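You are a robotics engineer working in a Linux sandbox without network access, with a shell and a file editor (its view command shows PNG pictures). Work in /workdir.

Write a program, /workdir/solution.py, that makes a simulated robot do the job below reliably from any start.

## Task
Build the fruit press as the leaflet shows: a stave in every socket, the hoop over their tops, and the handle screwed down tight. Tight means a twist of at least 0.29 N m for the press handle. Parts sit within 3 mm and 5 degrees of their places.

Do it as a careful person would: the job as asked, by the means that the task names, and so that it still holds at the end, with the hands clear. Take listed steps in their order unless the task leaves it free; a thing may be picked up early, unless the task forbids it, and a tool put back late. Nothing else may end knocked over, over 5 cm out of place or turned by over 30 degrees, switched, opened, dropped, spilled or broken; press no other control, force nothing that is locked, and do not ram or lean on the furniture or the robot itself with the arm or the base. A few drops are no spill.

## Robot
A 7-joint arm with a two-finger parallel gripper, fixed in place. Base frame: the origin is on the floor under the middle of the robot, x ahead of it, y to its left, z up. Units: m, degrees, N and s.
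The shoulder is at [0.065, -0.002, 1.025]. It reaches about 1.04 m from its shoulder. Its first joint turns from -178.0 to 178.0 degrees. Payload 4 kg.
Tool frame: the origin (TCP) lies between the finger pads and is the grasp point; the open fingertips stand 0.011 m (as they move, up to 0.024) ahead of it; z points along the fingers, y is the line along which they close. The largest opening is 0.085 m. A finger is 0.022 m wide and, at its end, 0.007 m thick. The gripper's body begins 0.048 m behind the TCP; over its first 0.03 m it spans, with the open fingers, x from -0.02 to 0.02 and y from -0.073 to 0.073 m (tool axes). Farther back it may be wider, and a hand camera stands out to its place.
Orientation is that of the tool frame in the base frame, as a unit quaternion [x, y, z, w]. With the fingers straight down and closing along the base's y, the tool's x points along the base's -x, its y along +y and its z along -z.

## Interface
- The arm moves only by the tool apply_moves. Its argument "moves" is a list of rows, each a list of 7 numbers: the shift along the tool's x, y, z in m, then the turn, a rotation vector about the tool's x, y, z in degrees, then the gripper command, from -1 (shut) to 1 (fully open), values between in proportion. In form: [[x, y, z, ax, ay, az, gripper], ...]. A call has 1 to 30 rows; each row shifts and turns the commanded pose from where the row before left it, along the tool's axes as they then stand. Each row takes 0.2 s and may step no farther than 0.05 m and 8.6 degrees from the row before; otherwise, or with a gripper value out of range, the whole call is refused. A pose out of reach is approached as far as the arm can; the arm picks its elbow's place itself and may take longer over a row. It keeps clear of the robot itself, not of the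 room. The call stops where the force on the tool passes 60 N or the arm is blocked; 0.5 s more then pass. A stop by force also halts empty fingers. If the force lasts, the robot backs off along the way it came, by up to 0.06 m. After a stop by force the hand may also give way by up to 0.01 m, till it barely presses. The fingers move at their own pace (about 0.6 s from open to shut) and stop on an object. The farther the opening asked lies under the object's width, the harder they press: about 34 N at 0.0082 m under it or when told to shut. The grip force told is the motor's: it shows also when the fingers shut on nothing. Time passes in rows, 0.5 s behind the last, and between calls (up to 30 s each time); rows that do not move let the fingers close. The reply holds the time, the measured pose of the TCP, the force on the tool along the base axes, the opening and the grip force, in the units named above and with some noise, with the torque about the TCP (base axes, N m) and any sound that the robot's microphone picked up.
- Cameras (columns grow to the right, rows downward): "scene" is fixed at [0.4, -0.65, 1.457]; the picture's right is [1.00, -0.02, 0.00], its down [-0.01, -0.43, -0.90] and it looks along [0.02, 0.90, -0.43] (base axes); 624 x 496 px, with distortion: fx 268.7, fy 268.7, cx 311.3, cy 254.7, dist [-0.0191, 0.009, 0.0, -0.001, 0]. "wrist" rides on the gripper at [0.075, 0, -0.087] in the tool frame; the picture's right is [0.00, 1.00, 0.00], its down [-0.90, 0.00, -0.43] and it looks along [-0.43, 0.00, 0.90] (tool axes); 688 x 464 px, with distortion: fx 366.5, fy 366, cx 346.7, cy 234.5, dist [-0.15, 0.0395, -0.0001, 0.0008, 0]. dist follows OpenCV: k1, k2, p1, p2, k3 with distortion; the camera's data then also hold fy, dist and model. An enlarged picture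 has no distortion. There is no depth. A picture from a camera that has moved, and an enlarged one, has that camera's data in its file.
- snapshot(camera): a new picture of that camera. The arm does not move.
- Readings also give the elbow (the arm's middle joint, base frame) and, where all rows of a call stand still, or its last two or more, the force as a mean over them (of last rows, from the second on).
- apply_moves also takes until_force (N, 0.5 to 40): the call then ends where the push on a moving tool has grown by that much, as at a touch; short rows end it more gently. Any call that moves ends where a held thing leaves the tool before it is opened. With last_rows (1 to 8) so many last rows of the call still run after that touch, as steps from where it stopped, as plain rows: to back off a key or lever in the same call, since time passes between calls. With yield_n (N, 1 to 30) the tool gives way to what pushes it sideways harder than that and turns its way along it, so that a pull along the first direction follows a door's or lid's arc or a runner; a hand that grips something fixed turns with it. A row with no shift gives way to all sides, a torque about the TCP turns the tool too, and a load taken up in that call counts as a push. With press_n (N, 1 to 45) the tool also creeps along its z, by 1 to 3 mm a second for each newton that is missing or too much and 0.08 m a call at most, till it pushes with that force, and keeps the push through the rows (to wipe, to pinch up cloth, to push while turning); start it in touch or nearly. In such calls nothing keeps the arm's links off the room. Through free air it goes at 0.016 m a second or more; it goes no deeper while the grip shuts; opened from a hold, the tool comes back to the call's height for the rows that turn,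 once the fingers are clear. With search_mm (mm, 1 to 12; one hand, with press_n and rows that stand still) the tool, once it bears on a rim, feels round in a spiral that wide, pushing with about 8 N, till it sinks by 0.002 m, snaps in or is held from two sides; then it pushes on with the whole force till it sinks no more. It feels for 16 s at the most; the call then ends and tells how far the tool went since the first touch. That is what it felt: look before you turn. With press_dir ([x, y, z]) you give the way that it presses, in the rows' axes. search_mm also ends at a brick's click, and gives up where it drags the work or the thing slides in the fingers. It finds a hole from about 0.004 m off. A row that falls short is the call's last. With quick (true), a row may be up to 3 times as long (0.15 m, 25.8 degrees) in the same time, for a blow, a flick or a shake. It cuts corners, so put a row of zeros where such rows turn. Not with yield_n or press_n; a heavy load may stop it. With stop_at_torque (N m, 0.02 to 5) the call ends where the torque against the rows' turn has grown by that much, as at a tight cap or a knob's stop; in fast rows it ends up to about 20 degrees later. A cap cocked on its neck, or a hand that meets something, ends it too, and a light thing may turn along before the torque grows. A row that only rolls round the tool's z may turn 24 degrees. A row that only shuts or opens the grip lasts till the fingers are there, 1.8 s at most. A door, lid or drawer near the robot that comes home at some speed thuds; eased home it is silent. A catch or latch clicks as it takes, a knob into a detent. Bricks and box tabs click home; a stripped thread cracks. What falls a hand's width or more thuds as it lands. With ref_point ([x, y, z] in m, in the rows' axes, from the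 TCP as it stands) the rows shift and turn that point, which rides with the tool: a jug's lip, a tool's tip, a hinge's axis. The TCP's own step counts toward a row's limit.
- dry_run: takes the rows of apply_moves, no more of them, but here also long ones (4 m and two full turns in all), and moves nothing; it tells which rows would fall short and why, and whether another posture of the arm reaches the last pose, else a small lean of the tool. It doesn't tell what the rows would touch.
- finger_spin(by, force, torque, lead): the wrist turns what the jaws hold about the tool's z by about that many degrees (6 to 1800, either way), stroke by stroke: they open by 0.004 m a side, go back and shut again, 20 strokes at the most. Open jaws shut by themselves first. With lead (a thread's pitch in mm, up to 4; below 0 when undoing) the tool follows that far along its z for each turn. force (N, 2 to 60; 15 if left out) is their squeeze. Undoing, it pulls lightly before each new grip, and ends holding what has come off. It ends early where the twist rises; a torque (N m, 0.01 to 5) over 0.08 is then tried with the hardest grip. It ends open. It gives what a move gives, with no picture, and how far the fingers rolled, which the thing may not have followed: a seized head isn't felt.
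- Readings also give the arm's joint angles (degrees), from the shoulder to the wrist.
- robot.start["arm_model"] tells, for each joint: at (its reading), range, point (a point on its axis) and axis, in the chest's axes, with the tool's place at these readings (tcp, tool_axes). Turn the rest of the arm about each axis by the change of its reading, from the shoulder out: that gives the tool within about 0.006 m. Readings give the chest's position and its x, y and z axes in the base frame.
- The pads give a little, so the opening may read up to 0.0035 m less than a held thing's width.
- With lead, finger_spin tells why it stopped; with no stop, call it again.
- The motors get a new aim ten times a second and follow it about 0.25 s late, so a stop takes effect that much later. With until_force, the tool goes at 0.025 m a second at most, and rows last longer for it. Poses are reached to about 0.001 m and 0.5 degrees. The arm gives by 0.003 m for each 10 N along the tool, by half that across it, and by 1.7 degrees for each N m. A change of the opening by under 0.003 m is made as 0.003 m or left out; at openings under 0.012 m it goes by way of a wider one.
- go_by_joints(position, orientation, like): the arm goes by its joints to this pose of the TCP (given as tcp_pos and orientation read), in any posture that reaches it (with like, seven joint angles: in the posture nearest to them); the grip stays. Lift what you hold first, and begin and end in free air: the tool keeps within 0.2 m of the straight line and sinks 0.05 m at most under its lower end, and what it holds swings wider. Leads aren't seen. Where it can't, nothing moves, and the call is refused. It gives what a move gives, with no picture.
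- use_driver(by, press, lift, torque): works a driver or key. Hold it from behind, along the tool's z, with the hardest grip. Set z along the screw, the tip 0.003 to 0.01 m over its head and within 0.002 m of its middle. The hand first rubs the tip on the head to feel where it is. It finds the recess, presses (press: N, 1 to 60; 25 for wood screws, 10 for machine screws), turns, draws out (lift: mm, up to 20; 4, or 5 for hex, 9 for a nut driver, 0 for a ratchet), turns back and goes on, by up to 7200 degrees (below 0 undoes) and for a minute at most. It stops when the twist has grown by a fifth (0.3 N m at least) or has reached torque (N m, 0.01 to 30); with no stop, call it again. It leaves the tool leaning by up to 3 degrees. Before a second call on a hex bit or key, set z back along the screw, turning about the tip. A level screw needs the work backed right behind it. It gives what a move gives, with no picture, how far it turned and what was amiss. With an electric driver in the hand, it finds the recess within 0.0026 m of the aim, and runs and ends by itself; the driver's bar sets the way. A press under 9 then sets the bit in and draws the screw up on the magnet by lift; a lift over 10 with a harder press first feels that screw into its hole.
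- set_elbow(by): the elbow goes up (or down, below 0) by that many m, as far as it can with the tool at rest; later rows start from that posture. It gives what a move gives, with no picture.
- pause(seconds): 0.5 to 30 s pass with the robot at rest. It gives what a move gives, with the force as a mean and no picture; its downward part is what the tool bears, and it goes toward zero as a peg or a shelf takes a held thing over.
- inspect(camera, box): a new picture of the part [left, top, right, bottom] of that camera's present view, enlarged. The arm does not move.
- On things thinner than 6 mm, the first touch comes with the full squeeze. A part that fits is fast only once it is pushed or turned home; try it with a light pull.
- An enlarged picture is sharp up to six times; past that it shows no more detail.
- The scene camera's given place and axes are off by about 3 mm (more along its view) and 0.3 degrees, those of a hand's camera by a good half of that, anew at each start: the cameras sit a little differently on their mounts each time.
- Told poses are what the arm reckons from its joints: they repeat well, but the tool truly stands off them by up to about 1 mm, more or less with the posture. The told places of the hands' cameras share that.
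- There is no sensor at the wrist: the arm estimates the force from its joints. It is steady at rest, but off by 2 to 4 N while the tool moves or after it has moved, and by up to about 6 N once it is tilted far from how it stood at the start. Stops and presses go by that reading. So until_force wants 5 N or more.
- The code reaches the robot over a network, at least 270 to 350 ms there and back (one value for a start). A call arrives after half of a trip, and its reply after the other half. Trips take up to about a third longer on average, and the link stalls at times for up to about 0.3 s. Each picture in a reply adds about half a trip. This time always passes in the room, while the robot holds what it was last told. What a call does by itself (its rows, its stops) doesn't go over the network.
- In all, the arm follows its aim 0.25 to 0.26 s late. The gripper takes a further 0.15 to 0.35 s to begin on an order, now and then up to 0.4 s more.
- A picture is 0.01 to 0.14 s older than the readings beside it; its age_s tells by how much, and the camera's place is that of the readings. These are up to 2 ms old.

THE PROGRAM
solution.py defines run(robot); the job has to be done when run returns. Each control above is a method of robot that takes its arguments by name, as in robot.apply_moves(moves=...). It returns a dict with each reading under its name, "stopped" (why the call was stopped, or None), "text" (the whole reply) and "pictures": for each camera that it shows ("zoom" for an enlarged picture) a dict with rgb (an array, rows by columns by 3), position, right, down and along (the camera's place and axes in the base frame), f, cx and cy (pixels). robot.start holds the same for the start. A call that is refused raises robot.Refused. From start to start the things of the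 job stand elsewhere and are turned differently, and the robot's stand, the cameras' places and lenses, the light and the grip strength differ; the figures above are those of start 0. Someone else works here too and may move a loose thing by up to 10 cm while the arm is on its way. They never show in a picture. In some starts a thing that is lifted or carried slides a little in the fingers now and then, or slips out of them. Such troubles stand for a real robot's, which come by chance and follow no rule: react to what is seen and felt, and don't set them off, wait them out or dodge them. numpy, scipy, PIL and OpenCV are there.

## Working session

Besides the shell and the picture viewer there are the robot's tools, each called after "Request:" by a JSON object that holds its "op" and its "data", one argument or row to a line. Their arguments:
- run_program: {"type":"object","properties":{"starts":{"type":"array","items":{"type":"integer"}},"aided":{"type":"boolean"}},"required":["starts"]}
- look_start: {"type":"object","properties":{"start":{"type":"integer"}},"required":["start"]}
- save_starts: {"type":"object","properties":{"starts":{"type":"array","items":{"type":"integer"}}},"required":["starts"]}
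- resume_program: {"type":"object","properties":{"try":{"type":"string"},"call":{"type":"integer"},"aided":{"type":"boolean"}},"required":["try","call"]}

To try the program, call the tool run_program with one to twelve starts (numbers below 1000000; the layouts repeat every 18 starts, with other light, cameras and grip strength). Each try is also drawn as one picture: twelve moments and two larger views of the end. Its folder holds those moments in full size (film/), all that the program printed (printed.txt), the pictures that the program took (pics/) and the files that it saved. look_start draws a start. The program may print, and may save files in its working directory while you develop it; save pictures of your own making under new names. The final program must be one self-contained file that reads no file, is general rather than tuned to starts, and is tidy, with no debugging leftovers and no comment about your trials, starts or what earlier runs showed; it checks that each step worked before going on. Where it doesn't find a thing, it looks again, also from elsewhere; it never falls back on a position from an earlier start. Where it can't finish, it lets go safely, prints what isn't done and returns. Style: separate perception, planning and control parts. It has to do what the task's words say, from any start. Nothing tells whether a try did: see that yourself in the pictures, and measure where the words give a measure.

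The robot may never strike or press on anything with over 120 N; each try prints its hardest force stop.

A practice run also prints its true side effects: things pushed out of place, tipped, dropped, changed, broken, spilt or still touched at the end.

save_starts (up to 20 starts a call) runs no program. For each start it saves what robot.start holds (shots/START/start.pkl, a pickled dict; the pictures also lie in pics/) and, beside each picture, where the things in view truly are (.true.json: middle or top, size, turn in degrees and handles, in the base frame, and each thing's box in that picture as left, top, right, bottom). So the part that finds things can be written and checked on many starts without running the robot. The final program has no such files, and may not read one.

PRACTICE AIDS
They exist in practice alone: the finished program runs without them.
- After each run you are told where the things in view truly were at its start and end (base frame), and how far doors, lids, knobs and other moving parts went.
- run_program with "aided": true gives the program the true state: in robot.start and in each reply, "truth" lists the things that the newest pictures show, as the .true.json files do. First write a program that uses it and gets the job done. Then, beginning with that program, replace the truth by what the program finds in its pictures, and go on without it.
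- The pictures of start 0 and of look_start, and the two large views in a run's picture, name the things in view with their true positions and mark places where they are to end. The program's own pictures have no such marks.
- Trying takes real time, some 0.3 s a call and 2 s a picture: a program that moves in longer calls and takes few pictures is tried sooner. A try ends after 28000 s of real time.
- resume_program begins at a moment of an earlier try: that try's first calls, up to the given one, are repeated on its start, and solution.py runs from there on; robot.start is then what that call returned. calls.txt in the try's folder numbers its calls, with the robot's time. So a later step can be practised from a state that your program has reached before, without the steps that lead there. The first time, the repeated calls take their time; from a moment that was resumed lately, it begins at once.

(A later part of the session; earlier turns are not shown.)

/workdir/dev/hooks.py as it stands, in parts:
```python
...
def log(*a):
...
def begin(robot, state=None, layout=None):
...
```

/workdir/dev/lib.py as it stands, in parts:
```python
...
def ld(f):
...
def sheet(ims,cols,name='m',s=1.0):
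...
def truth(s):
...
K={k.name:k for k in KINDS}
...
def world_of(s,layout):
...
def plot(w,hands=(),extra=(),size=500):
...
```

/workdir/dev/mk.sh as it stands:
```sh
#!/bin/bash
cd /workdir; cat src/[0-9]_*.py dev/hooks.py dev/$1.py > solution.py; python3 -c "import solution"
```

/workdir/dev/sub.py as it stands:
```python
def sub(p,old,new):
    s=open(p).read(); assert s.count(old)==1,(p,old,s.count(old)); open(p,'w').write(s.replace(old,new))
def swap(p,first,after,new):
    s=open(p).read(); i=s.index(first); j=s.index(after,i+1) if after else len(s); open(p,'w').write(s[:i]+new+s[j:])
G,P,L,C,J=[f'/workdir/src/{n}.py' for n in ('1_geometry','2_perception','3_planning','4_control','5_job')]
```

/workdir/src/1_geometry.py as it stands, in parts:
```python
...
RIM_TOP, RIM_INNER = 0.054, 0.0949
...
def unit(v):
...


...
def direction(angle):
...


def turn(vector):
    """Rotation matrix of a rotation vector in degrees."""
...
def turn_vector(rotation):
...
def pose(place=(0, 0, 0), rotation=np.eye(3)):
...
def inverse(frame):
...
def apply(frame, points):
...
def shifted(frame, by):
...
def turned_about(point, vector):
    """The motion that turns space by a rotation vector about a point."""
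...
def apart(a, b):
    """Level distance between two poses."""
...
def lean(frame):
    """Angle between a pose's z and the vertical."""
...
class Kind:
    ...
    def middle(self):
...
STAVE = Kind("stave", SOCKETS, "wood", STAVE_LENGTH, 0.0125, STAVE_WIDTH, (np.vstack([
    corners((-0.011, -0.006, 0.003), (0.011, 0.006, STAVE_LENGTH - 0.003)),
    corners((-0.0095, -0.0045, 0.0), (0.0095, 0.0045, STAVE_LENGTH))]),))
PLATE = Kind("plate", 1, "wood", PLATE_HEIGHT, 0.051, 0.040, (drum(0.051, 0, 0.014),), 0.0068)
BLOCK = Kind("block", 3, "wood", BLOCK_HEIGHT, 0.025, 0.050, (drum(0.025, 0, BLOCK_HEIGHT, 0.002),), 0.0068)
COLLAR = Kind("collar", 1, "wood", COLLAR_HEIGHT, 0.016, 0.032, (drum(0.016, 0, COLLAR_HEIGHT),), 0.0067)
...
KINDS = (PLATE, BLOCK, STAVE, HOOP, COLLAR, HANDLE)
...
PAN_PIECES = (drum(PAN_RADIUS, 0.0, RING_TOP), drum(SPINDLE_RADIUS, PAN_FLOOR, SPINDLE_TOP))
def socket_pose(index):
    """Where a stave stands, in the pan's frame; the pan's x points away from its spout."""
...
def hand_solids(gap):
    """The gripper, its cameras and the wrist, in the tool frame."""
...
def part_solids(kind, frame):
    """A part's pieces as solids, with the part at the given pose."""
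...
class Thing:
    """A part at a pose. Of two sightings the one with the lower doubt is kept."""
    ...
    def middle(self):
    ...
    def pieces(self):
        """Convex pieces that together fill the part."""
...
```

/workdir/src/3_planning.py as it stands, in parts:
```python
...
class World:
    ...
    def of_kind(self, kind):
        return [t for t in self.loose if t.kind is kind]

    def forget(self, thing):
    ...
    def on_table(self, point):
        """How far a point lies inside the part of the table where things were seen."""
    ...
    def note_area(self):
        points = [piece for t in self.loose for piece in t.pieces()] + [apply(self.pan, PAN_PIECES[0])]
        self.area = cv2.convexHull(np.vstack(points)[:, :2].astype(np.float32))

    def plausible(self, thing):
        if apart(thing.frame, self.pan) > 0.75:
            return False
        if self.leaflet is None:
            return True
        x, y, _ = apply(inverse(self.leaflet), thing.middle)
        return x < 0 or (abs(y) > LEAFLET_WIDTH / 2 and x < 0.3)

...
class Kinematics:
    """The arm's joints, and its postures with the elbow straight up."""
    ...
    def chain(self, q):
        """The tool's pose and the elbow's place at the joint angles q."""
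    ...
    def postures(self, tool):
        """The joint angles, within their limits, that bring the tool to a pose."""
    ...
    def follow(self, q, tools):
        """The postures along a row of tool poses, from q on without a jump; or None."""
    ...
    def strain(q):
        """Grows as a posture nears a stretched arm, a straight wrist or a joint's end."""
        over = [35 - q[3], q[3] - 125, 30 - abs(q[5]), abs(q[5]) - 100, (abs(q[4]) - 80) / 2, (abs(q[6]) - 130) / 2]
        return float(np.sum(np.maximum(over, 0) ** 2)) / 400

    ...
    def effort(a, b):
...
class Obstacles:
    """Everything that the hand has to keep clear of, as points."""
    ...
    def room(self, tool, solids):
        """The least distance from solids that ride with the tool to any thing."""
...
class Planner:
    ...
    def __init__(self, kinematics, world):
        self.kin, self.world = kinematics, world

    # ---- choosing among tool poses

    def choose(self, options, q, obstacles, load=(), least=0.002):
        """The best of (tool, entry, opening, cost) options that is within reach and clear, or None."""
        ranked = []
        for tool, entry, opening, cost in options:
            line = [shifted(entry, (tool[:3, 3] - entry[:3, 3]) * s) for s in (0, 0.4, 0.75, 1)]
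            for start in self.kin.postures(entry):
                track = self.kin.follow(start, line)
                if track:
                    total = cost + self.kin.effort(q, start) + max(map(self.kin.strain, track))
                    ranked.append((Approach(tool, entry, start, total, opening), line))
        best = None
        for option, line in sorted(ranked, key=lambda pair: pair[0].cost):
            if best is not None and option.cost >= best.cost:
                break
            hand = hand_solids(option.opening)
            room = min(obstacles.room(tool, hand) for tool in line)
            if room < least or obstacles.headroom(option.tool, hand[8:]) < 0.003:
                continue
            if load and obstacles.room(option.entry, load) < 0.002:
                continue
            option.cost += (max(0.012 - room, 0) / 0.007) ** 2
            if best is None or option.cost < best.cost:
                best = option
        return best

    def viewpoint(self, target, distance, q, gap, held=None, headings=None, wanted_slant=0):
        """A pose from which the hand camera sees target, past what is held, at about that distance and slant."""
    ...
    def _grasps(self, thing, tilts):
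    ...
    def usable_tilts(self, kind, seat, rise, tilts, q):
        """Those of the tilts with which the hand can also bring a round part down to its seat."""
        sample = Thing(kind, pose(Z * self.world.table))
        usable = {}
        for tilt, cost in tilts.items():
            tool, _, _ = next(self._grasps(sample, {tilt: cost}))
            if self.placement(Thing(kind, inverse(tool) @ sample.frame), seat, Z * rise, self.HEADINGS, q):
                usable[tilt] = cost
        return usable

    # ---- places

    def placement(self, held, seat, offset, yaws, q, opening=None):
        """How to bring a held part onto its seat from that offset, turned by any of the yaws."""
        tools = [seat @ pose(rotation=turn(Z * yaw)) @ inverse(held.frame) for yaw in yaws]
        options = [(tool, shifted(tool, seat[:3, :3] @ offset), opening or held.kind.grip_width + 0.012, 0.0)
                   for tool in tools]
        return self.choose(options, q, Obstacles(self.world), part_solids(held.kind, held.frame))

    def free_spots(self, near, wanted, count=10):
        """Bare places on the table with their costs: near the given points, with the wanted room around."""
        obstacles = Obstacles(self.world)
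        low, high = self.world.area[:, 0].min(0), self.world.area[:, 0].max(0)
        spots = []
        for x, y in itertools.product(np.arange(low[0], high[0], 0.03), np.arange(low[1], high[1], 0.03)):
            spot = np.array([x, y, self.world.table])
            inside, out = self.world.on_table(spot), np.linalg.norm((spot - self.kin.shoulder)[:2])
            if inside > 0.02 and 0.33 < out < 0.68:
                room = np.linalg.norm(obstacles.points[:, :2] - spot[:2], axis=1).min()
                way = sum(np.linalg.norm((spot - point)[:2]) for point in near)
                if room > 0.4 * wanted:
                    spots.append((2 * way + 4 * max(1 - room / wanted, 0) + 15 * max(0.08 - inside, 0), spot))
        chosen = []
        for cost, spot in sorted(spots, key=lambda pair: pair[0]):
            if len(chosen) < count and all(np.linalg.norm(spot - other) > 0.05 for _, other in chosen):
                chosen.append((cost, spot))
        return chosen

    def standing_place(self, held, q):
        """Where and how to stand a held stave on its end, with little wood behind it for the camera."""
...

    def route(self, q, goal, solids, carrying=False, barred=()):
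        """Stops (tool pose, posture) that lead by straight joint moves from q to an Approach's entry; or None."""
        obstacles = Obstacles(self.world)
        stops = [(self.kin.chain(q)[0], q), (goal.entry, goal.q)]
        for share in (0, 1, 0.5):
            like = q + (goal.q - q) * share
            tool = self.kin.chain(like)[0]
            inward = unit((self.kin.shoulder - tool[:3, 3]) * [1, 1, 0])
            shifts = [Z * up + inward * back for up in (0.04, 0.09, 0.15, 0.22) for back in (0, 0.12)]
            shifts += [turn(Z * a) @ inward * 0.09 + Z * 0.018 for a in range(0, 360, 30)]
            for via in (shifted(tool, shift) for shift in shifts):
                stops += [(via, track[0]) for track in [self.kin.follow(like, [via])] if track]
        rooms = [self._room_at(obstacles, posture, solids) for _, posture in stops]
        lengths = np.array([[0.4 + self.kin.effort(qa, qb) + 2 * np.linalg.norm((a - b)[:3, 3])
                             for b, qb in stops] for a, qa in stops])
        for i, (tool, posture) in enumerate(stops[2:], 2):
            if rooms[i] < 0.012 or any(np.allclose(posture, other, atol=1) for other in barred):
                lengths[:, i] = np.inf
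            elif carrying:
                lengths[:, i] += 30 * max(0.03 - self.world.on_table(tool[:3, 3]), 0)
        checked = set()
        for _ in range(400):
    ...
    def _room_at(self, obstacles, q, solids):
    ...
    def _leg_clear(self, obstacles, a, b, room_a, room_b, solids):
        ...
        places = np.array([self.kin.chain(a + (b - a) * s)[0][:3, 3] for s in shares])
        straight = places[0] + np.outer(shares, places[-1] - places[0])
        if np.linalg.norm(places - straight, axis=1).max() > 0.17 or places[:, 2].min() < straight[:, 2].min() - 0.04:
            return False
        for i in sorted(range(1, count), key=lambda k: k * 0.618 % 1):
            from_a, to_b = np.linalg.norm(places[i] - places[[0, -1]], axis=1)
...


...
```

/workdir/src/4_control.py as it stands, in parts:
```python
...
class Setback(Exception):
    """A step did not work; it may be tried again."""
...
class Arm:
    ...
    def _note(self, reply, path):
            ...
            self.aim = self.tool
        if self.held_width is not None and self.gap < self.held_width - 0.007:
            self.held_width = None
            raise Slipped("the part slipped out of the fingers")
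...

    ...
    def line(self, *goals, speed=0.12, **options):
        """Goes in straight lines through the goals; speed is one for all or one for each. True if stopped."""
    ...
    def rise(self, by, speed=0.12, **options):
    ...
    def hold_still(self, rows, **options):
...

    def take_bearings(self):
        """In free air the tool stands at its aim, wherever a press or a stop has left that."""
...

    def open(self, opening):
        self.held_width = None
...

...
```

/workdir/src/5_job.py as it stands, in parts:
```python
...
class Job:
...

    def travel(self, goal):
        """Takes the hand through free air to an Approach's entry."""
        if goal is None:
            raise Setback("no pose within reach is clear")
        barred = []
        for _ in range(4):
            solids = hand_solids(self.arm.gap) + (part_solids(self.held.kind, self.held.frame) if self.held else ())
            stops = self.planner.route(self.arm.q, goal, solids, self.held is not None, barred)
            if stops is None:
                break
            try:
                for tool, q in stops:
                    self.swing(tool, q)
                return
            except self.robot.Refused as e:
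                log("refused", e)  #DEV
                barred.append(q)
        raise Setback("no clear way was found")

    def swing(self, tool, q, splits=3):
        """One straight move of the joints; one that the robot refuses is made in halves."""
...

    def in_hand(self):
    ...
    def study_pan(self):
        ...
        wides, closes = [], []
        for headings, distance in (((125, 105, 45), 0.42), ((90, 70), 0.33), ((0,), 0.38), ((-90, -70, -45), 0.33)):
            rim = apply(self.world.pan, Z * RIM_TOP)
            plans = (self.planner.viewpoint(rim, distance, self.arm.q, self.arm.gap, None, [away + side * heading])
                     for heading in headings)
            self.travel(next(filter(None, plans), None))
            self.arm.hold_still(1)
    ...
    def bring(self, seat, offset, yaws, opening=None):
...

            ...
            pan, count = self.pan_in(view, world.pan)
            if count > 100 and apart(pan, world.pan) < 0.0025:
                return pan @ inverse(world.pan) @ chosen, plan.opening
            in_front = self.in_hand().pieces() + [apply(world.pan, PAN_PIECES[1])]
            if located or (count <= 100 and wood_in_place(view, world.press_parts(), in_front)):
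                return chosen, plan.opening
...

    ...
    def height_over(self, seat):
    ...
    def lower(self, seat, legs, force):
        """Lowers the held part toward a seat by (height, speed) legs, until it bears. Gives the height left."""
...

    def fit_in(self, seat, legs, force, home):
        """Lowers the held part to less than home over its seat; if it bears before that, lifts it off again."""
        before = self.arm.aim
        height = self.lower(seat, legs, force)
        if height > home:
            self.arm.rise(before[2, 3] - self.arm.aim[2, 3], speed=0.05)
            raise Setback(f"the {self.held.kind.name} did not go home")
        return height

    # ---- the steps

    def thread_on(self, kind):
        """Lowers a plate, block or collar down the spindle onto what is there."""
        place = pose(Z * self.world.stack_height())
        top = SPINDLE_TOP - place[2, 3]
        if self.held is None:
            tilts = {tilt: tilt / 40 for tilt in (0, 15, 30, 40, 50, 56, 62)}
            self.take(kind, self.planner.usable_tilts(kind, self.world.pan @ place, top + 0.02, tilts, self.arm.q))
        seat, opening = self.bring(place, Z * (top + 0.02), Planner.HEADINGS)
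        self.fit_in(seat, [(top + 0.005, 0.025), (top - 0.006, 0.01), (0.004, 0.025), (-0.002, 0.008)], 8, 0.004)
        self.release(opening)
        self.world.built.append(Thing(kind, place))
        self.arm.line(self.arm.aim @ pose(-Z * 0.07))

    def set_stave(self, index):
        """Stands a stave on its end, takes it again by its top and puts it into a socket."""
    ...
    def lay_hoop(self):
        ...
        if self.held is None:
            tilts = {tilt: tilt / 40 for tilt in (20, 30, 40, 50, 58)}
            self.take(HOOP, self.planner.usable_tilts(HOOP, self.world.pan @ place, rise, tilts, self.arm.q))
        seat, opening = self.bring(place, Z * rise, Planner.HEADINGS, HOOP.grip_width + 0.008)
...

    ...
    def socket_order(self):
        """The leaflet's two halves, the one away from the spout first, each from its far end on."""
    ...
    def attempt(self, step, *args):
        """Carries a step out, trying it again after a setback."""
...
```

View /workdir/pics/m.png

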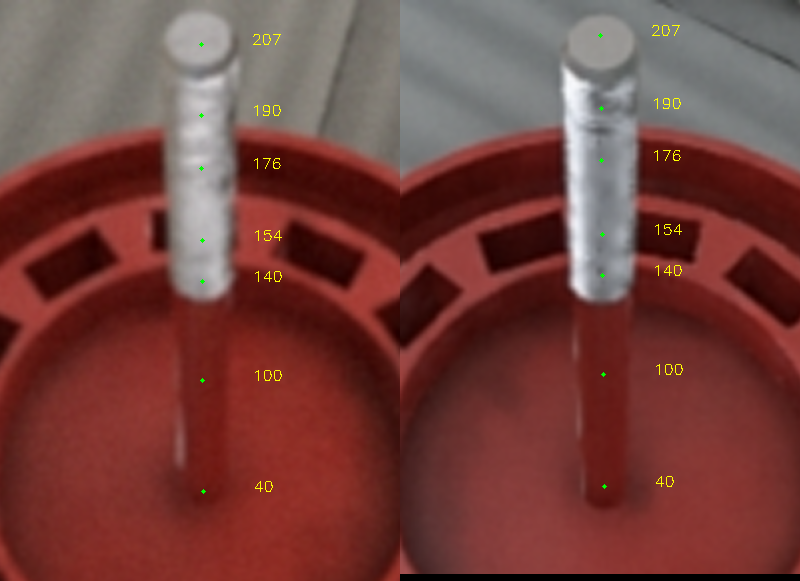

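```bash
cd /workdir; cat >> dev/lib.py <<'EOF'
def last(run,s,first=False):
    fs=sorted(glob.glob(f'/workdir/runs/{run}_start{s}/state_setback*.pkl'),key=lambda f:int(f.split('setback')[1][:-4]))
    st=ld(fs[0 if first else -1]); w,pl=world_of(st,s%18); held=[Thing(K[n],f) for n,f,_ in st['held']]
    return st,w,pl,(held+[None])[0]
EOF
cat > dev/t.py <<'EOF'
exec(open('/workdir/dev/lib.py').read())
import re
ims=[]
for s in (0,8,11,12):
    st,w,pl,held=last('019',s); idx=int(re.findall(r'socket (\d+)',open(f'runs/019_start{s}/log.txt').read())[-1])
    seat=w.pan@socket_pose(idx); ob=Obstacles(w); hs=[]
    for yaw in (0,180):
        tool=seat@pose(rotation=turn(Z*yaw))@inverse(held.frame); entry=shifted(tool,seat[:3,:3]@(Z*0.032-Y*0.022))
        wr=entry[:3,3]-pl.kin.hand*entry[:3,2]-pl.kin.shoulder
        print(s,idx,yaw,pl.kin.postures(entry),pl.kin.postures(tool),round(ob.room(tool,hand_solids(0.022)),4),round(ob.room(entry,hand_solids(0.022)),4),np.linalg.norm(wr).round(3),(pl.kin.upper+pl.kin.fore).round(3))
for s in (3,5,6):
    st,w,pl,held=last('019',s); q=st['q']; plan=pl.standing_place(held,q); sol=hand_solids(0.022)+part_solids(STAVE,held.frame)
    print(s,q,plan.q,pl._room_at(Obstacles(w),q,sol),pl._room_at(Obstacles(w),plan.q,sol)); ims.append(plot(w,[(plan.entry,0.022),(st['tool'],0.022)]))
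st,w,pl,held=last('019',7); print(7,st['q']); ims.append(plot(w,[(st['tool'],0.022)]))
sheet(ims,4)
st,w,pl,held=last('019',10); print(10,st['q'],turn_vector(held.frame[:3,:3]),np.degrees(np.arccos(-held.frame[2,2])))
EOF
python3 dev/t.py; grep -E "take|split" runs/019_start7/log.txt | tail -2 | cut -c1-200; sed -n '7,12p' runs/019_start9/log.txt | cut -c1-200; sed -n '18,26p' runs/019_start9/trace.txt | cut -c1-200
```

```text
0 9 0 [] [array([ 34.88,  66.01,   0.  ,  18.89,   0.  ,  95.1 , -61.51])] 0.0047 0.0345 0.753 0.735
0 9 180 [] [array([ 34.88,  66.  ,   0.  ,  18.91,  -0.  ,  95.09, 118.49])] 0.0047 0.0345 0.753 0.735
8 10 0 [] [array([  13.98,   63.1 ,    0.  ,   25.42,    0.  ,   91.48, -103.49])] 0.0047 0.0204 0.747 0.735
8 10 180 [] [array([13.98, 63.11,  0.  , 25.41, -0.  , 91.48, 76.5 ])] 0.0047 0.0204 0.747 0.735
11 11 0 [] [array([51.13, 59.13,  0.  , 34.  ,  0.  , 86.87, 68.03])] 0.0047 0.0204 0.733 0.735
11 11 180 [] [array([  51.14,   59.14,    0.  ,   33.99,   -0.  ,   86.87, -111.97])] 0.0047 0.0204 0.733 0.735
12 10 0 [] [array([  40.94,   62.49,    0.  ,   26.96,   -0.  ,   90.56, -130.61])] 0.0047 0.0204 0.741 0.735
12 10 180 [] [array([40.94, 62.47,  0.  , 26.99,  0.  , 90.54, 49.4 ])] 0.0047 0.0203 0.741 0.735
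3 [ 52.1  37.6   1.8 123.2 -78.8 -24.9  33.9] [ 61.56  45.29   0.   110.37  72.62  59.1   28.64] 0.03460102457013463 0.025000000000000022
5 [ -2.4  45.6  -1.1 113.6  -3.  -24.1   2.3] [-50.58  44.29   0.    97.85 -81.68  33.54 -59.28] 0.03043576020473563 0.02499999999999991
6 [ 56.8  38.9   1.  118.4 -87.7 -25.4  42.5] [ 64.5   43.93   0.   114.84  85.18  53.92  26.14] 0.03959537261376578 0.025000000000000022
7 [-1.  36.1 -0.8 73.7  0.9 70.1 45.5]
10 [  40.8   38.6    1.2   63.7   28.2   92.  -117.6] [ 68.23 118.53  29.64] 46.67414566337065
    self.take(STAVE, {35: 0.0, 30: 0.1, 40: 0.1, 25: 0.4, 45: 0.3, 52: 0.8})
  File "solution.py", line 1569, in take
[17 27s] MARK 00
[19 32s]   split [ 87.7  33.9  -0.5  49.1  16.4  91.9 -71.7] [  99.28   26.64    0.     61.38   13.41  102.59 -127.56]
[20 36s]   split [ 93.8  30.1   0.7  55.5  14.5  96.8 -99.4] [  99.28   26.64    0.     61.38   13.41  102.59 -127.56]
[21 38s]   split [  96.3   28.4    0.4   58.3   13.8   99.8 -113.3] [  99.28   26.64    0.     61.38   13.41  102.59 -127.56]
[21 38s]   split [  96.3   28.4    0.4   58.3   13.8   99.8 -113.3] [  97.79   27.52    0.2    59.84   13.6   101.2  -120.43]
[21 38s] refused it found no way there; nothing moved
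18 31.9 go_by_joints {} -> [0.1652, 0.5692, 1.1155] [0.5, 0.0, 2.0] [0.11, 0.17, 0.15] 0.0852 0.1 [87.7, 33.9, -0.5, 49.1, 16.4, 91.9, -71.7]
19 31.9 snapshot {'camera': 'wrist'} ->
20 35.6 go_by_joints {} -> [0.1063, 0.514, 1.1134] [-0.1, 2.5, 0.6] [-0.34, 0.09, -0.13] 0.0852 0.0 [93.8, 30.1, 0.7, 55.5, 14.5, 96.8, -99.4]
21 37.7 go_by_joints {} -> [0.0808, 0.4829, 1.1146] [1.1, 0.8, 0.1] [-0.11, 0.33, -0.06] 0.0852 0.0 [96.3, 28.4, 0.4, 58.3, 13.8, 99.8, -113.3]
22 40.5 go_by_joints {} -> [0.0797, 0.4792, 1.1144] [0.8, 1.6, 0.8] [-0.24, 0.33, -0.17] 0.0852 0.1 [96.5, 28.1, 0.7, 58.7, 13.5, 100.0, -114.6]
23 46.9 go_by_joints {} -> [0.1655, 0.5692, 1.1159] [-1.3, 0.5, 0.9] [-0.18, -0.22, -0.05] 0.0852 0.1 [87.8, 33.5, -0.2, 49.8, 16.3, 91.2, -72.0]
24 46.9 snapshot {'camera': 'wrist'} ->
25 50.6 go_by_joints {} -> [0.1069, 0.5137, 1.114] [0.6, 0.9, 3.4] [-0.06, 0.22, 0.04] 0.0852 0.2 [94.0, 30.0, 1.0, 55.6, 14.5, 96.7, -99.2]
26 52.8 go_by_joints {} -> [0.081, 0.4834, 1.1143] [-0.5, 0.4, 2.3] [-0.09, 0.15, -0.08] 0.0852 0.0 [96.6, 28.2, 0.6, 58.7, 13.9, 99.3, -113.1]
```

View /workdir/pics/m.png

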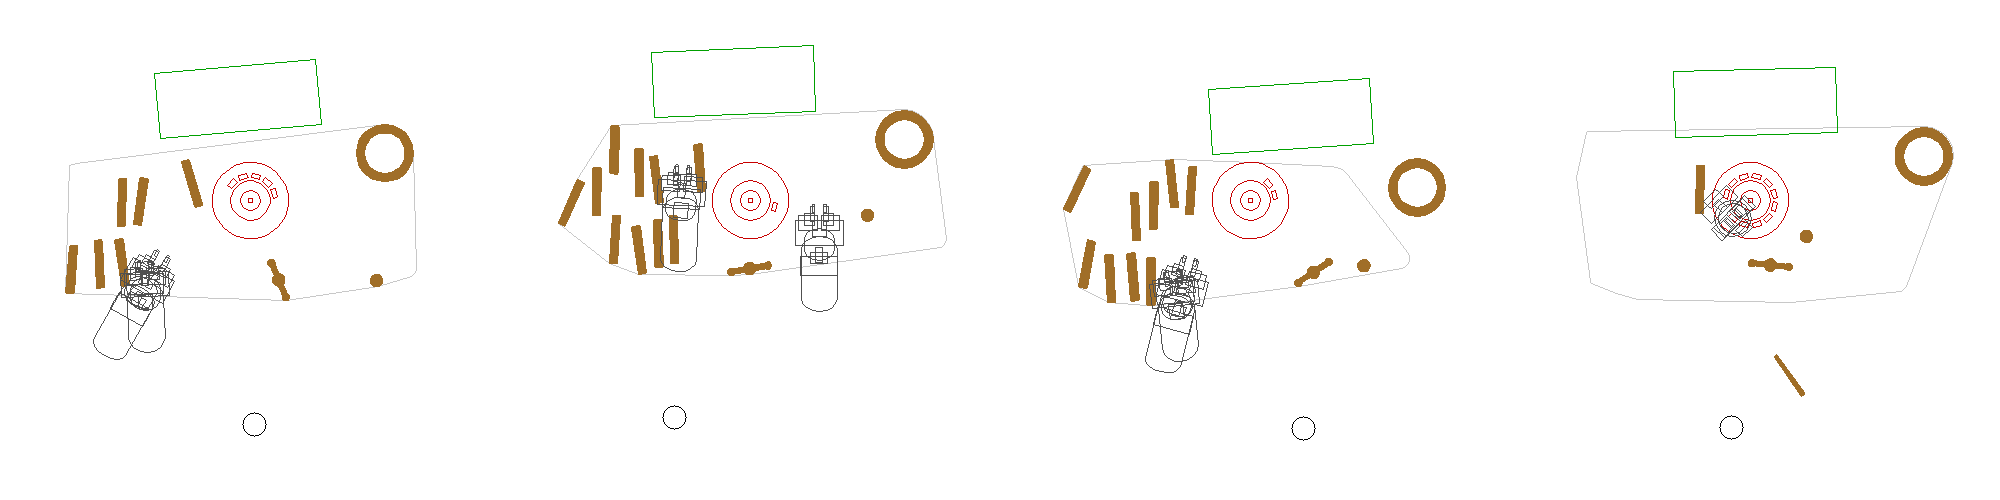

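```bash
cd /workdir; sed -n '208,210p;244,245p' runs/019_start7/trace.txt | cut -c1-200; sed -n '51,53p' runs/019_start11/trace.txt | cut -c1-200; grep -A1 -B4 "slipped" runs/019_start7/log.txt runs/019_start11/log.txt -h | grep -E "take|put" | cut -c1-100;  grep -A3 "slipped" runs/019_start7/log.txt runs/019_start11/log.txt -h | grep -E "take|put" | cut -c1-100; echo; grep -h " hold " runs/019_start*/log.txt | python3 -c "
import sys,re,numpy as np
for l in sys.stdin:
    v=[float(x) for x in re.findall(r'-?\d+\.\d*',l.split('hold')[1])]
    if max(abs(v[0]),abs(v[2]))>2.2 or abs(v[4])>2.5 or v[6]<0.75: print(l.strip())"; cat > dev/t.py <<'EOF'
exec(open('/workdir/dev/lib.py').read())
st,w,pl,held=last('019',7); ph=[t for t in w.loose if t.kind is STAVE and t.middle[0]<0.35][0]; print(ph.middle,ph.doubt)
prev=None
for f in sorted(glob.glob('runs/019_start7/0*.pkl')):
    s=pickle.load(open(f,'rb'))['state']
    if s and any(np.allclose(fr,ph.frame) for _,fr,_ in s['loose']): print(prev); break
    prev=f
a=cv2.imread(prev.replace('.pkl','_look.jpg')); b=cv2.imread('runs/019_start9/film.png')[600:,60:580]
sheet([a,b,cv2.imread('runs/019_start1/0397_seen.jpg')],3)
EOF
python3 dev/t.py
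```

```text
208 463.9 apply_moves {'moves': (1, [0.0, 0.0, 0.0, 0.0, 0.0, 0.0], -1.0)} -> [0.6224, 0.2313, 0.8722] [-1.2, 1.1, 0.9] [-0.13, -0.32, -0.19] 0.0118 30.1 [22.5, 49.0, 0.8, 63.3, -0.8, 67.8, -36.7]
209 465.2 apply_moves {'moves': (2, [0.0, 0.0, -40.0, 0.0, 0.0, 0.0], -1.0)} -> [0.6223, 0.2318, 0.9126] [0.1, -0.2, -0.3] [0.16, -0.04, -0.06] 0.0118 29.8 [22.6, 46.9, 0.9, 59.8, -0.8, 73.4, -36.7]
210 467.1 go_by_joints {} -> [0.6743, 0.1586, 0.9481] [0.3, -2.8, 0.0] [0.18, 0.03, -0.15] 0.0 24.7 [14.8, 50.1, 0.6, 46.8, 0.0, 83.2, -47.9]
244 540.3 apply_moves {'moves': (1, [0.0, 0.0, 0.0, 0.0, 0.0, 0.0], -1.0)} -> [0.5235, 0.3431, 0.7671] [-0.9, 0.3, 2.7] [-0.01, -0.51, 0.01] 0.0218 29.8 [27.1, 73.2, -1.5, 37.7, -15.5, 94.1, 147.1]
245 541.8 apply_moves {'moves': (2, [20.0, 0.0, -34.6, 0.0, 0.0, 0.0], -1.0)} -> [0.5239, 0.343, 0.8072] [-0.3, 0.5, 1.4] [0.14, -0.25, 0.18] 0.0 23.9 [26.9, 70.3, -2.0, 36.8, -15.2, 97.7, 145.8]
51 108.2 apply_moves {'moves': (1, [0.0, 0.0, 0.0, 0.0, 0.0, 0.0], -1.0)} -> [0.4537, 0.2542, 0.7776] [1.3, -1.7, 2.4] [-0.05, -0.06, -0.07] 0.05 26.2 [11.2, 66.5, -3.2, 66.9, -28.7, 87.1, 148.8]
52 109.5 apply_moves {'moves': (2, [30.6, 0.0, -25.7, 0.0, 0.0, 0.0], -1.0)} -> [0.4537, 0.2533, 0.8176] [1.0, -0.2, -1.0] [0.05, 0.18, 0.01] 0.05 26.3 [10.8, 62.6, -3.9, 67.5, -28.3, 89.7, 146.8]
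53 111.7 go_by_joints {} -> [0.4721, 0.3268, 0.9048] [0.0, 2.4, 5.0] [-0.47, -0.1, 0.05] 0.0 16.0 [16.0, 54.3, -1.2, 66.1, -38.0, 90.1, 132.7]
[202 451s] take stave [624. 233. 802.] tilt 0 q [ 22.  47.   0.  58.  -0.  75. -37.] cost 0.6
[238 528s] take stave [496. 348. 746.] tilt 30 q [ 28.  70.   0.  36. -17.  99. 146.] cost 0.7
[46 98s] take block [447. 257. 760.] tilt 50 q [ 13.  61.   0.  67. -31.  93. 148.] cost 1.7
[213 471s] take stave [595. 222. 751.] tilt 35 q [  42.   44.    0.  100.   59.   39. -119.] cost 0.
[248 547s] take stave [498. 346. 746.] tilt 30 q [ 28.  71.   0.  35. -17.  99. 146.] cost 0.6
[56 116s] take block [462. 288. 760.] tilt 50 q [ 15.  64.   0.  61. -33.  95. 144.] cost 1.8

[46 85s]   hold [1.09 0.04 1.48] [-0.22 -3.85 -0.3 ] 0.92
[46 92s]   hold [-0.33 -0.14 -0.02] [0.04 3.31 0.05] 0.92
[85 182s]   hold [-0.98  0.15  5.04] [ 0.1   0.24 -0.01] 0.97
[170 382s]   hold [ 0.09 -0.38  2.41] [ 0.04 -2.03 -0.04] 0.98
[ 0.2  -0.15  0.75] 3.506274
runs/019_start7/0434.pkl
```

View /workdir/pics/m.png

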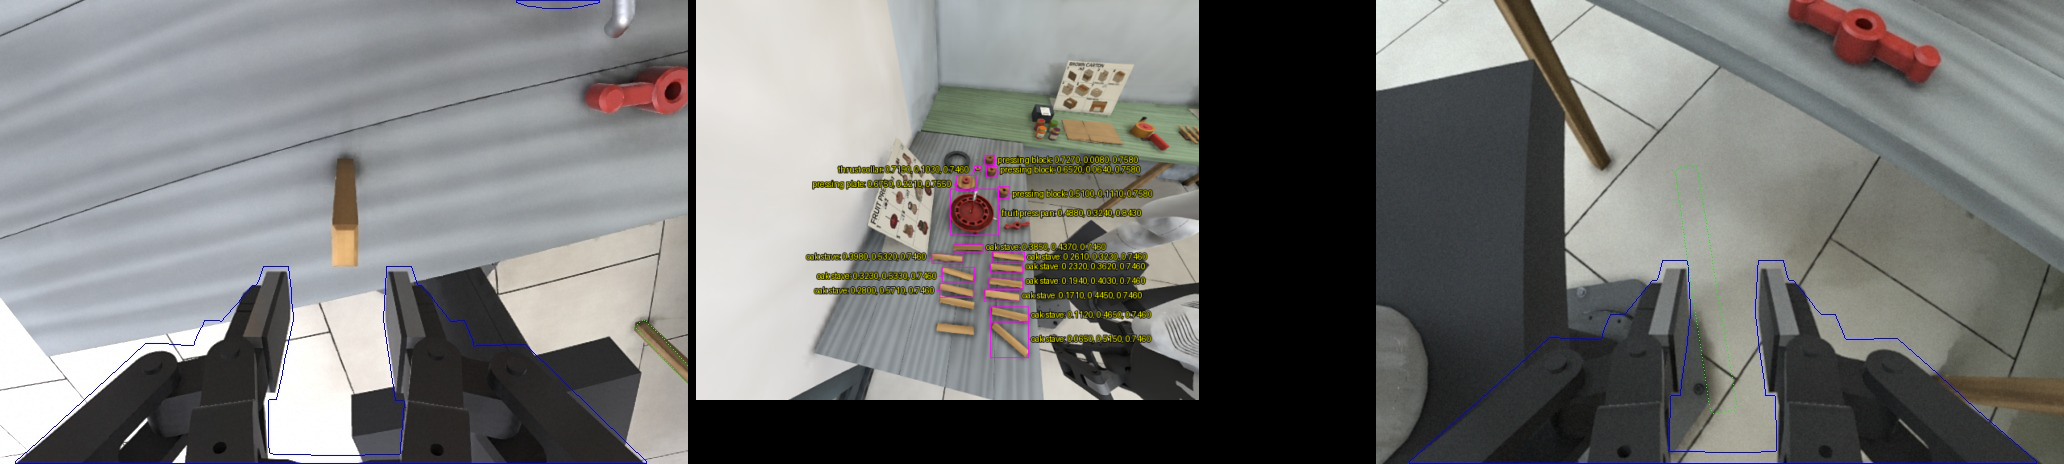

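```bash
cd /workdir; cat > dev/t.py <<'EOF'
exec(open('/workdir/dev/lib.py').read())
for s in range(18):
    st=ld(f'shots/{s}/start.pkl'); kin=Kinematics(st)
    tr=[t for t in truth(s) if 'pan' in t['name']][0]; yaw=[v for k,v in tr.items() if 'turn' in k or 'yaw' in k][0]
    c=np.array(tr['centre'])+direction(yaw+90)*0.012; r=np.linalg.norm((c-kin.shoulder)[:2])
    print(s,np.array(st['pictures']['scene']['position']),(kin.shoulder*1000).round(),round(r,3),round(np.hypot(r+0.064,0.74+0.172+0.022+kin.hand-kin.shoulder[2]),3),round(np.hypot(r,0.74+0.227+0.028+kin.hand-kin.shoulder[2]),3))
kin=Kinematics(ld('shots/9/start.pkl')); t,e=kin.chain(np.array([97.79,27.52,0.2,59.84,13.6,101.2,-120.43])); print(t[:3,3],apply(t,-Z*kin.hand),e)
fs=sorted(glob.glob('runs/019_start9/film/*')); sheet([cv2.imread(fs[4])],1)
EOF
python3 dev/t.py
```

```text
0 [ 0.4  -0.65  1.46] [  60.    0. 1025.] 0.641 0.738 0.7
1 [ 0.22 -0.65  1.46] [  60.    0. 1025.] 0.579 0.679 0.643
2 [0.22 0.65 1.46] [  60.   -0. 1025.] 0.533 0.636 0.602
3 [ 0.4  -0.65  1.46] [  60.   -0. 1025.] 0.583 0.683 0.647
4 [0.05 0.5  1.46] [  60.    0. 1025.] 0.567 0.667 0.632
5 [ 0.4  -0.5   1.46] [  60.   -0. 1025.] 0.596 0.695 0.658
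6 [0.4  0.5  1.46] [  60.    0. 1025.] 0.609 0.708 0.67
7 [0.22 0.65 1.46] [  60.    0. 1025.] 0.591 0.691 0.654
8 [0.22 0.5  1.46] [  60.   -0. 1025.] 0.627 0.725 0.686
9 [0.22 0.65 1.46] [  60.   -0. 1025.] 0.549 0.651 0.616
10 [0.22 0.65 1.3 ] [  60.    0. 1025.] 0.524 0.628 0.594
11 [0.4  0.65 1.46] [  60.    0. 1025.] 0.616 0.714 0.677
12 [0.22 0.5  1.46] [  60.    0. 1025.] 0.641 0.738 0.699
13 [ 0.05 -0.5   1.46] [  60.   -0. 1025.] 0.615 0.713 0.676
14 [ 0.4  -0.5   1.46] [  60.   -0. 1025.] 0.57 0.67 0.635
15 [0.22 0.65 1.46] [  60.   -0. 1025.] 0.553 0.655 0.62
16 [ 0.05 -0.5   1.46] [  60.    0. 1025.] 0.596 0.696 0.659
17 [0.05 0.5  1.46] [  60.   -0. 1025.] 0.566 0.667 0.631
[0.07 0.47 1.12] [-0.01  0.5   1.41] [0.03 0.19 1.4 ]
```

View /workdir/pics/m.png

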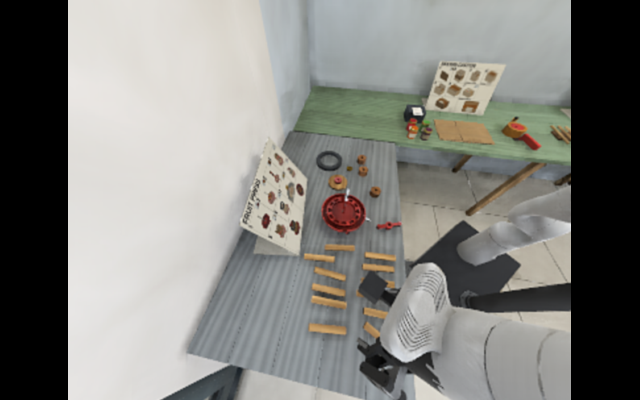

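```bash
cd /workdir; cat > dev/e.py <<'EOF'
exec(open('/workdir/dev/sub.py').read())
# ---- planning
sub(L,'''        return [t for t in self.loose if t.kind is kind]
''','''        """The loose parts of a kind: the surest sightings, and no more of them than are left."""
        left = kind.count - sum(t.kind is kind for t in self.built)
        return sorted((t for t in self.loose if t.kind is kind), key=lambda t: t.doubt)[:left]
''')
sub(L,'''        points = [piece for t in self.loose for piece in t.pieces()] + [apply(self.pan, PAN_PIECES[0])]
        self.area = cv2.convexHull(np.vstack(points)[:, :2].astype(np.float32))
''','''        self.loose = [t for kind in KINDS for t in self.of_kind(kind)]
        points = [piece for t in self.loose for piece in t.pieces()] + [apply(self.pan, PAN_PIECES[0])]
        self.area = cv2.convexHull(np.vstack(points)[:, :2].astype(np.float32))
''')
sub(L,'''        if apart(thing.frame, self.pan) > 0.75:
            return False
''','''        if apart(thing.frame, self.pan) > 0.75:
            return False
        if self.area is not None and self.on_table(thing.middle) < (-0.2 if thing.doubt < 1.0 else 0.0):
            return False
''')
sub(L,'''        over = [35 - q[3], q[3] - 125, 30 - abs(q[5]), abs(q[5]) - 100, (abs(q[4]) - 80) / 2, (abs(q[6]) - 130) / 2]
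''','''        over = [2 * (abs(q[0]) - 78), 35 - q[3], q[3] - 125, (abs(q[4]) - 80) / 2,
                30 - abs(q[5]), abs(q[5]) - 100, (abs(q[6]) - 130) / 2]
''')
sub(L,'''"""Grows as a posture nears a stretched arm, a straight wrist or a joint's end."""''','''"""Grows as a posture nears the robot's back, a stretched arm, a straight wrist or a joint's end."""''')
sub(L,'''        self.kin, self.world = kinematics, world
''','''        self.kin, self.world = kinematics, world
        self.barred = []

    def allowed(self, q):
        """Whether a posture is unlike all those that the robot has refused to go to."""
        return all(self.kin.effort(q, other) > 0.12 for other in self.barred)
''')
sub(L,'''            line = [shifted(entry, (tool[:3, 3] - entry[:3, 3]) * s) for s in (0, 0.4, 0.75, 1)]
            for start in self.kin.postures(entry):
''','''            line = [entry] + [shifted(tool, Z * (entry - tool)[2, 3] * s) for s in (0.7, 0.3, 0)]
            for start in filter(self.allowed, self.kin.postures(entry)):
''')
swap(L,'    def placement(','    def free_spots(','''    def placement(self, held, seat, offset, yaws, q, opening=None):
        """How to bring a held part onto its seat from that offset, turned by any of the yaws.

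        A stave may lean toward the robot within its socket's play, which brings the far sockets within reach.
        """
        foot = seat[:3, 3]
        hinge = unit(np.cross(Z, self.kin.shoulder - foot))
        leans = ((0, 0), (0, 3), (1, 4), (2, 6), (3, 8)) if held.kind is STAVE else ((0, 0),)
        options = []
        for yaw, (seated, hovering) in itertools.product(yaws, leans):
            tool = seat @ pose(rotation=turn(Z * yaw)) @ inverse(held.frame)
            entry = shifted(turned_about(foot, hinge * hovering) @ tool, seat[:3, :3] @ offset)
            options.append((turned_about(foot, hinge * seated) @ tool, entry, opening or held.kind.grip_width + 0.012,
                            0.15 * seated ** 2 + 0.02 * hovering))
        return self.choose(options, q, Obstacles(self.world), part_solids(held.kind, held.frame))

''')
sub(L,'''    def route(self, q, goal, solids, carrying=False, barred=()):''','''    def route(self, q, goal, solids, carrying=False):''')
sub(L,'''                stops += [(via, track[0]) for track in [self.kin.follow(like, [via])] if track]
''','''                stops += [(via, track[0]) for track in [self.kin.follow(like, [via])] if track]
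            for shoulder, elbow in ((12, 0), (24, 0), (15, 20), (30, 15)):
                raised = like - [0, shoulder, like[2], elbow, 0, 0, 0]
                if abs(raised[5]) > 15 and raised[3] > 25:
                    stops.append((self.kin.chain(raised)[0], raised))
''')
sub(L,'''any(np.allclose(posture, other, atol=1) for other in barred):''','''not self.allowed(posture):''')
sub(L,'''        straight = places[0] + np.outer(shares, places[-1] - places[0])
        if np.linalg.norm(places - straight, axis=1).max() > 0.17 or places[:, 2].min() < straight[:, 2].min() - 0.04:
            return False
''','')
sub(L,'''        """Those of the tilts with which the hand can also bring a round part down to its seat."""
        sample = Thing(kind, pose(Z * self.world.table))
        usable = {}
        for tilt, cost in tilts.items():
            tool, _, _ = next(self._grasps(sample, {tilt: cost}))
            if self.placement(Thing(kind, inverse(tool) @ sample.frame), seat, Z * rise, self.HEADINGS, q):
                usable[tilt] = cost
        return usable
''','''        """Those of the tilts with which the hand can also bring a round part down to its seat, with their costs.

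        A tilt that leaves the part no room to turn a little between the pads costs more.
        """
        sample = Thing(kind, pose(Z * self.world.table))

        def usable(tilt):
            tool, _, _ = next(self._grasps(sample, {tilt: 0.0}))
            return self.placement(Thing(kind, inverse(tool) @ sample.frame), seat, Z * rise, self.HEADINGS, q)

        return {tilt: tilt / 40 + (0.0 if usable(tilt - 5) else 0.6) for tilt in tilts if usable(tilt)}
''')
# ---- control
sub(C,'''        if self.held_width is not None and self.gap < self.held_width - 0.007:
''','''        if self.held_width is not None and (self.gap < self.held_width - 0.007 or "left the tool" in reply["text"]):
''')
swap(C,'    def take_bearings(','    def open(','''    def feel_in(self, force):
        """Presses down on what the held part bears on, and feels round for the way in."""
        self.hold_still(2, press_n=force, search_mm=4, press_dir=(-self.aim[2, :3]).round(3).tolist())
        self.aim = pose(self.tool[:3, 3], self.aim[:3, :3])

''')
# ---- job
swap(J,'    def travel(','    def swing(','''    def travel(self, goal):
        """Takes the hand through free air to an Approach's entry."""
        if goal is None:
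            raise Setback("no pose within reach is clear")
        for _ in range(4):
            solids = hand_solids(self.arm.gap) + (part_solids(self.held.kind, self.held.frame) if self.held else ())
            stops = self.planner.route(self.arm.q, goal, solids, self.held is not None)
            if stops is None or not self.planner.allowed(goal.q):
                break
            try:
                for tool, q in stops:
                    self.swing(tool, q)
                return
            except self.robot.Refused:
                log("refused", q)  #DEV
                self.planner.barred.append(q)
        raise Setback("no clear way was found")

''')
sub(J,'''        for headings, distance in (((125, 105, 45), 0.42), ((90, 70), 0.33), ((0,), 0.38), ((-90, -70, -45), 0.33)):
            rim = apply(self.world.pan, Z * RIM_TOP)
            plans = (self.planner.viewpoint(rim, distance, self.arm.q, self.arm.gap, None, [away + side * heading])
                     for heading in headings)
''','''        for headings, distance, slant in (((125, 105, 45), 0.42, 0), ((90, 70), 0.33, 35), ((0,), 0.38, 10),
                                          ((-90, -70), 0.33, 35), ((-90, -70, -45), 0.33, 0)):
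            rim = apply(self.world.pan, Z * RIM_TOP)
            plans = (self.planner.viewpoint(rim, distance, self.arm.q, self.arm.gap, None, [away + side * heading], slant)
                     for heading in headings)
''')
sub(J,'''            if count > 100 and apart''','''            if count > 70 and apart''')
sub(J,'''(count <= 100 and wood''','''(count <= 70 and wood''')
swap(J,'    def fit_in(','    # ---- the steps','''    def fit_in(self, seat, legs, force, home):
        """Lowers the held part to less than home over its seat, feeling for the way wherever it bears before that.

        Gives the height left. Where it finds no way, it lifts the part off again.
        """
        hover = self.arm.aim[2, 3]
        seat = shifted(seat, SPOIL())  #DEV
        height = self.lower(seat, legs, force)
        for _ in range(4):
            if not home < height < legs[0][0]:
                break
            self.arm.feel_in(9)
            log("  felt", P(inverse(seat) @ self.in_hand().frame), (self.in_hand().frame - seat)[:3, 3] * 1000, self.arm.force)  #DEV
            if self.height_over(seat) > height - 0.0015:
                break
            seat = shifted(seat, (self.in_hand().frame - seat)[:3, 3] * [1, 1, 0])
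            self.arm.rise(0.003, speed=0.02)
            log("  eased", (self.arm.aim - self.arm.tool)[:3, 3] * 1000, self.arm.force)  #DEV
            height = self.lower(seat, legs[-1:], force)
        if height > home:
            self.arm.rise(hover - self.arm.aim[2, 3], speed=0.05)
            raise Setback(f"the {self.held.kind.name} did not go home")
        return height

''')
sub(J,'''            tilts = {tilt: tilt / 40 for tilt in (0, 15, 30, 40, 50, 56, 62)}
''','''            tilts = (0, 15, 30, 36, 42, 50, 56, 62)
''')
sub(J,'''            tilts = {tilt: tilt / 40 for tilt in (20, 30, 40, 50, 58)}
''','''            tilts = (20, 30, 40, 50, 58)
''')
sub(J,'''[(top + 0.005, 0.025), (top - 0.006, 0.01), (0.004, 0.025), (-0.002, 0.008)], 8, 0.004)''','''[(top + 0.005, 0.025), (-0.003, 0.01)], 7, 0.004)''')
sub(J,'''        self.arm.line(self.arm.aim @ pose(-Z * 0.07))
''','''        self.arm.line(self.arm.aim @ pose(-Z * 0.07))
        log("  clear", (self.arm.aim - self.arm.tool)[:3, 3] * 1000)  #DEV
''')
EOF
python3 dev/e.py; cat >> dev/hooks.py <<'EOF'
def SPOIL(): return np.zeros(3)
EOF
cat > dev/x3.py <<'EOF'
LIMIT=99
rng=np.random.default_rng()
def SPOIL():
    v=direction(rng.uniform(0,360))*rng.uniform(0.0012,0.0025); log('  spoil',v*1000); return v
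def run(robot):
    job=begin(robot); log('wall',time.strftime('%H:%M:%S'))
    try:
        job.attempt(job.study_pan); job.attempt(job.survey)
        for k in (PLATE,BLOCK,BLOCK,BLOCK): job.attempt(job.thread_on,k)
        for i in job.socket_order()[:2]: job.attempt(job.set_stave,i)
        job.attempt(job.thread_on,COLLAR); job.attempt(job.start_handle); job.attempt(job.screw_handle)
    except Exception as e:
        import traceback; log('GAVE UP',traceback.format_exc()); print('GAVE UP',repr(e))
    log('END wall',time.strftime('%H:%M:%S'),'cpu',time.process_time())
EOF
cat > dev/t.py <<'EOF'
exec(open('/workdir/dev/lib.py').read())
for s in (0,8,11,12):
    st,w,pl,held=last('019',s); w.built=[t for t in w.built if t.kind is not STAVE]; out=[]
    for idx in range(12):
        p=pl.placement(held,w.pan@socket_pose(idx),Z*0.032-Y*0.022,(0,180),st['q'],0.022)
        out.append(None if p is None else (round(lean(p.tool@held.frame)),round(lean(p.entry@held.frame)),round(p.q[3])))
    print(s,out)
for s in (3,5,6):
    st,w,pl,held=last('019',s); q=st['q']; plan=pl.standing_place(held,q); sol=hand_solids(0.022)+part_solids(STAVE,held.frame)
    t=time.time(); r=pl.route(q,plan,sol,True); print(s,time.time()-t,r and [x[1].round() for x in r])
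EOF
python3 dev/t.py; dev/mk.sh x3
```

```text
0 [(0, 0, 58), (1, 4, 76), (1, 4, 78), (1, 4, 75), (0, 0, 57), (0, 0, 41), (0, 3, 33), (1, 4, 19), None, (1, 4, 21), (0, 3, 34), (0, 0, 43)]
8 [(0, 3, 33), (0, 3, 48), (0, 3, 62), (1, 4, 75), (1, 4, 81), (1, 4, 81), (1, 4, 75), (0, 3, 62), (0, 3, 48), (0, 3, 32), (0, 3, 19), (0, 3, 19)]
11 [(0, 3, 26), (0, 3, 34), (0, 3, 48), (0, 3, 62), (1, 4, 75), (1, 4, 82), (1, 4, 84), (1, 4, 80), (1, 4, 71), (0, 3, 56), (0, 3, 42), (0, 3, 30)]
12 [(1, 4, 15), (0, 3, 25), (0, 3, 44), (0, 3, 59), (1, 4, 72), (1, 4, 78), (1, 4, 78), (1, 4, 72), (0, 3, 59), (0, 3, 43), (0, 3, 25), (1, 4, 14)]
3 0.5009689331054688 [array([ 62.,  21.,   0., 110.,  73.,  59.,  29.]), array([ 62.,  45.,   0., 110.,  73.,  59.,  29.])]
5 2.0952720642089844 [array([ -2.,  22.,   0., 114.,  -3., -24.,   2.]), array([-51.,  31.,   0.,  90., -55.,  42., -93.]), array([-51.,  44.,   0.,  98., -82.,  34., -59.])]
6 0.5815186500549316 [array([ 65.,  20.,   0., 115.,  85.,  54.,  26.]), array([ 65.,  44.,   0., 115.,  85.,  54.,  26.])]
```

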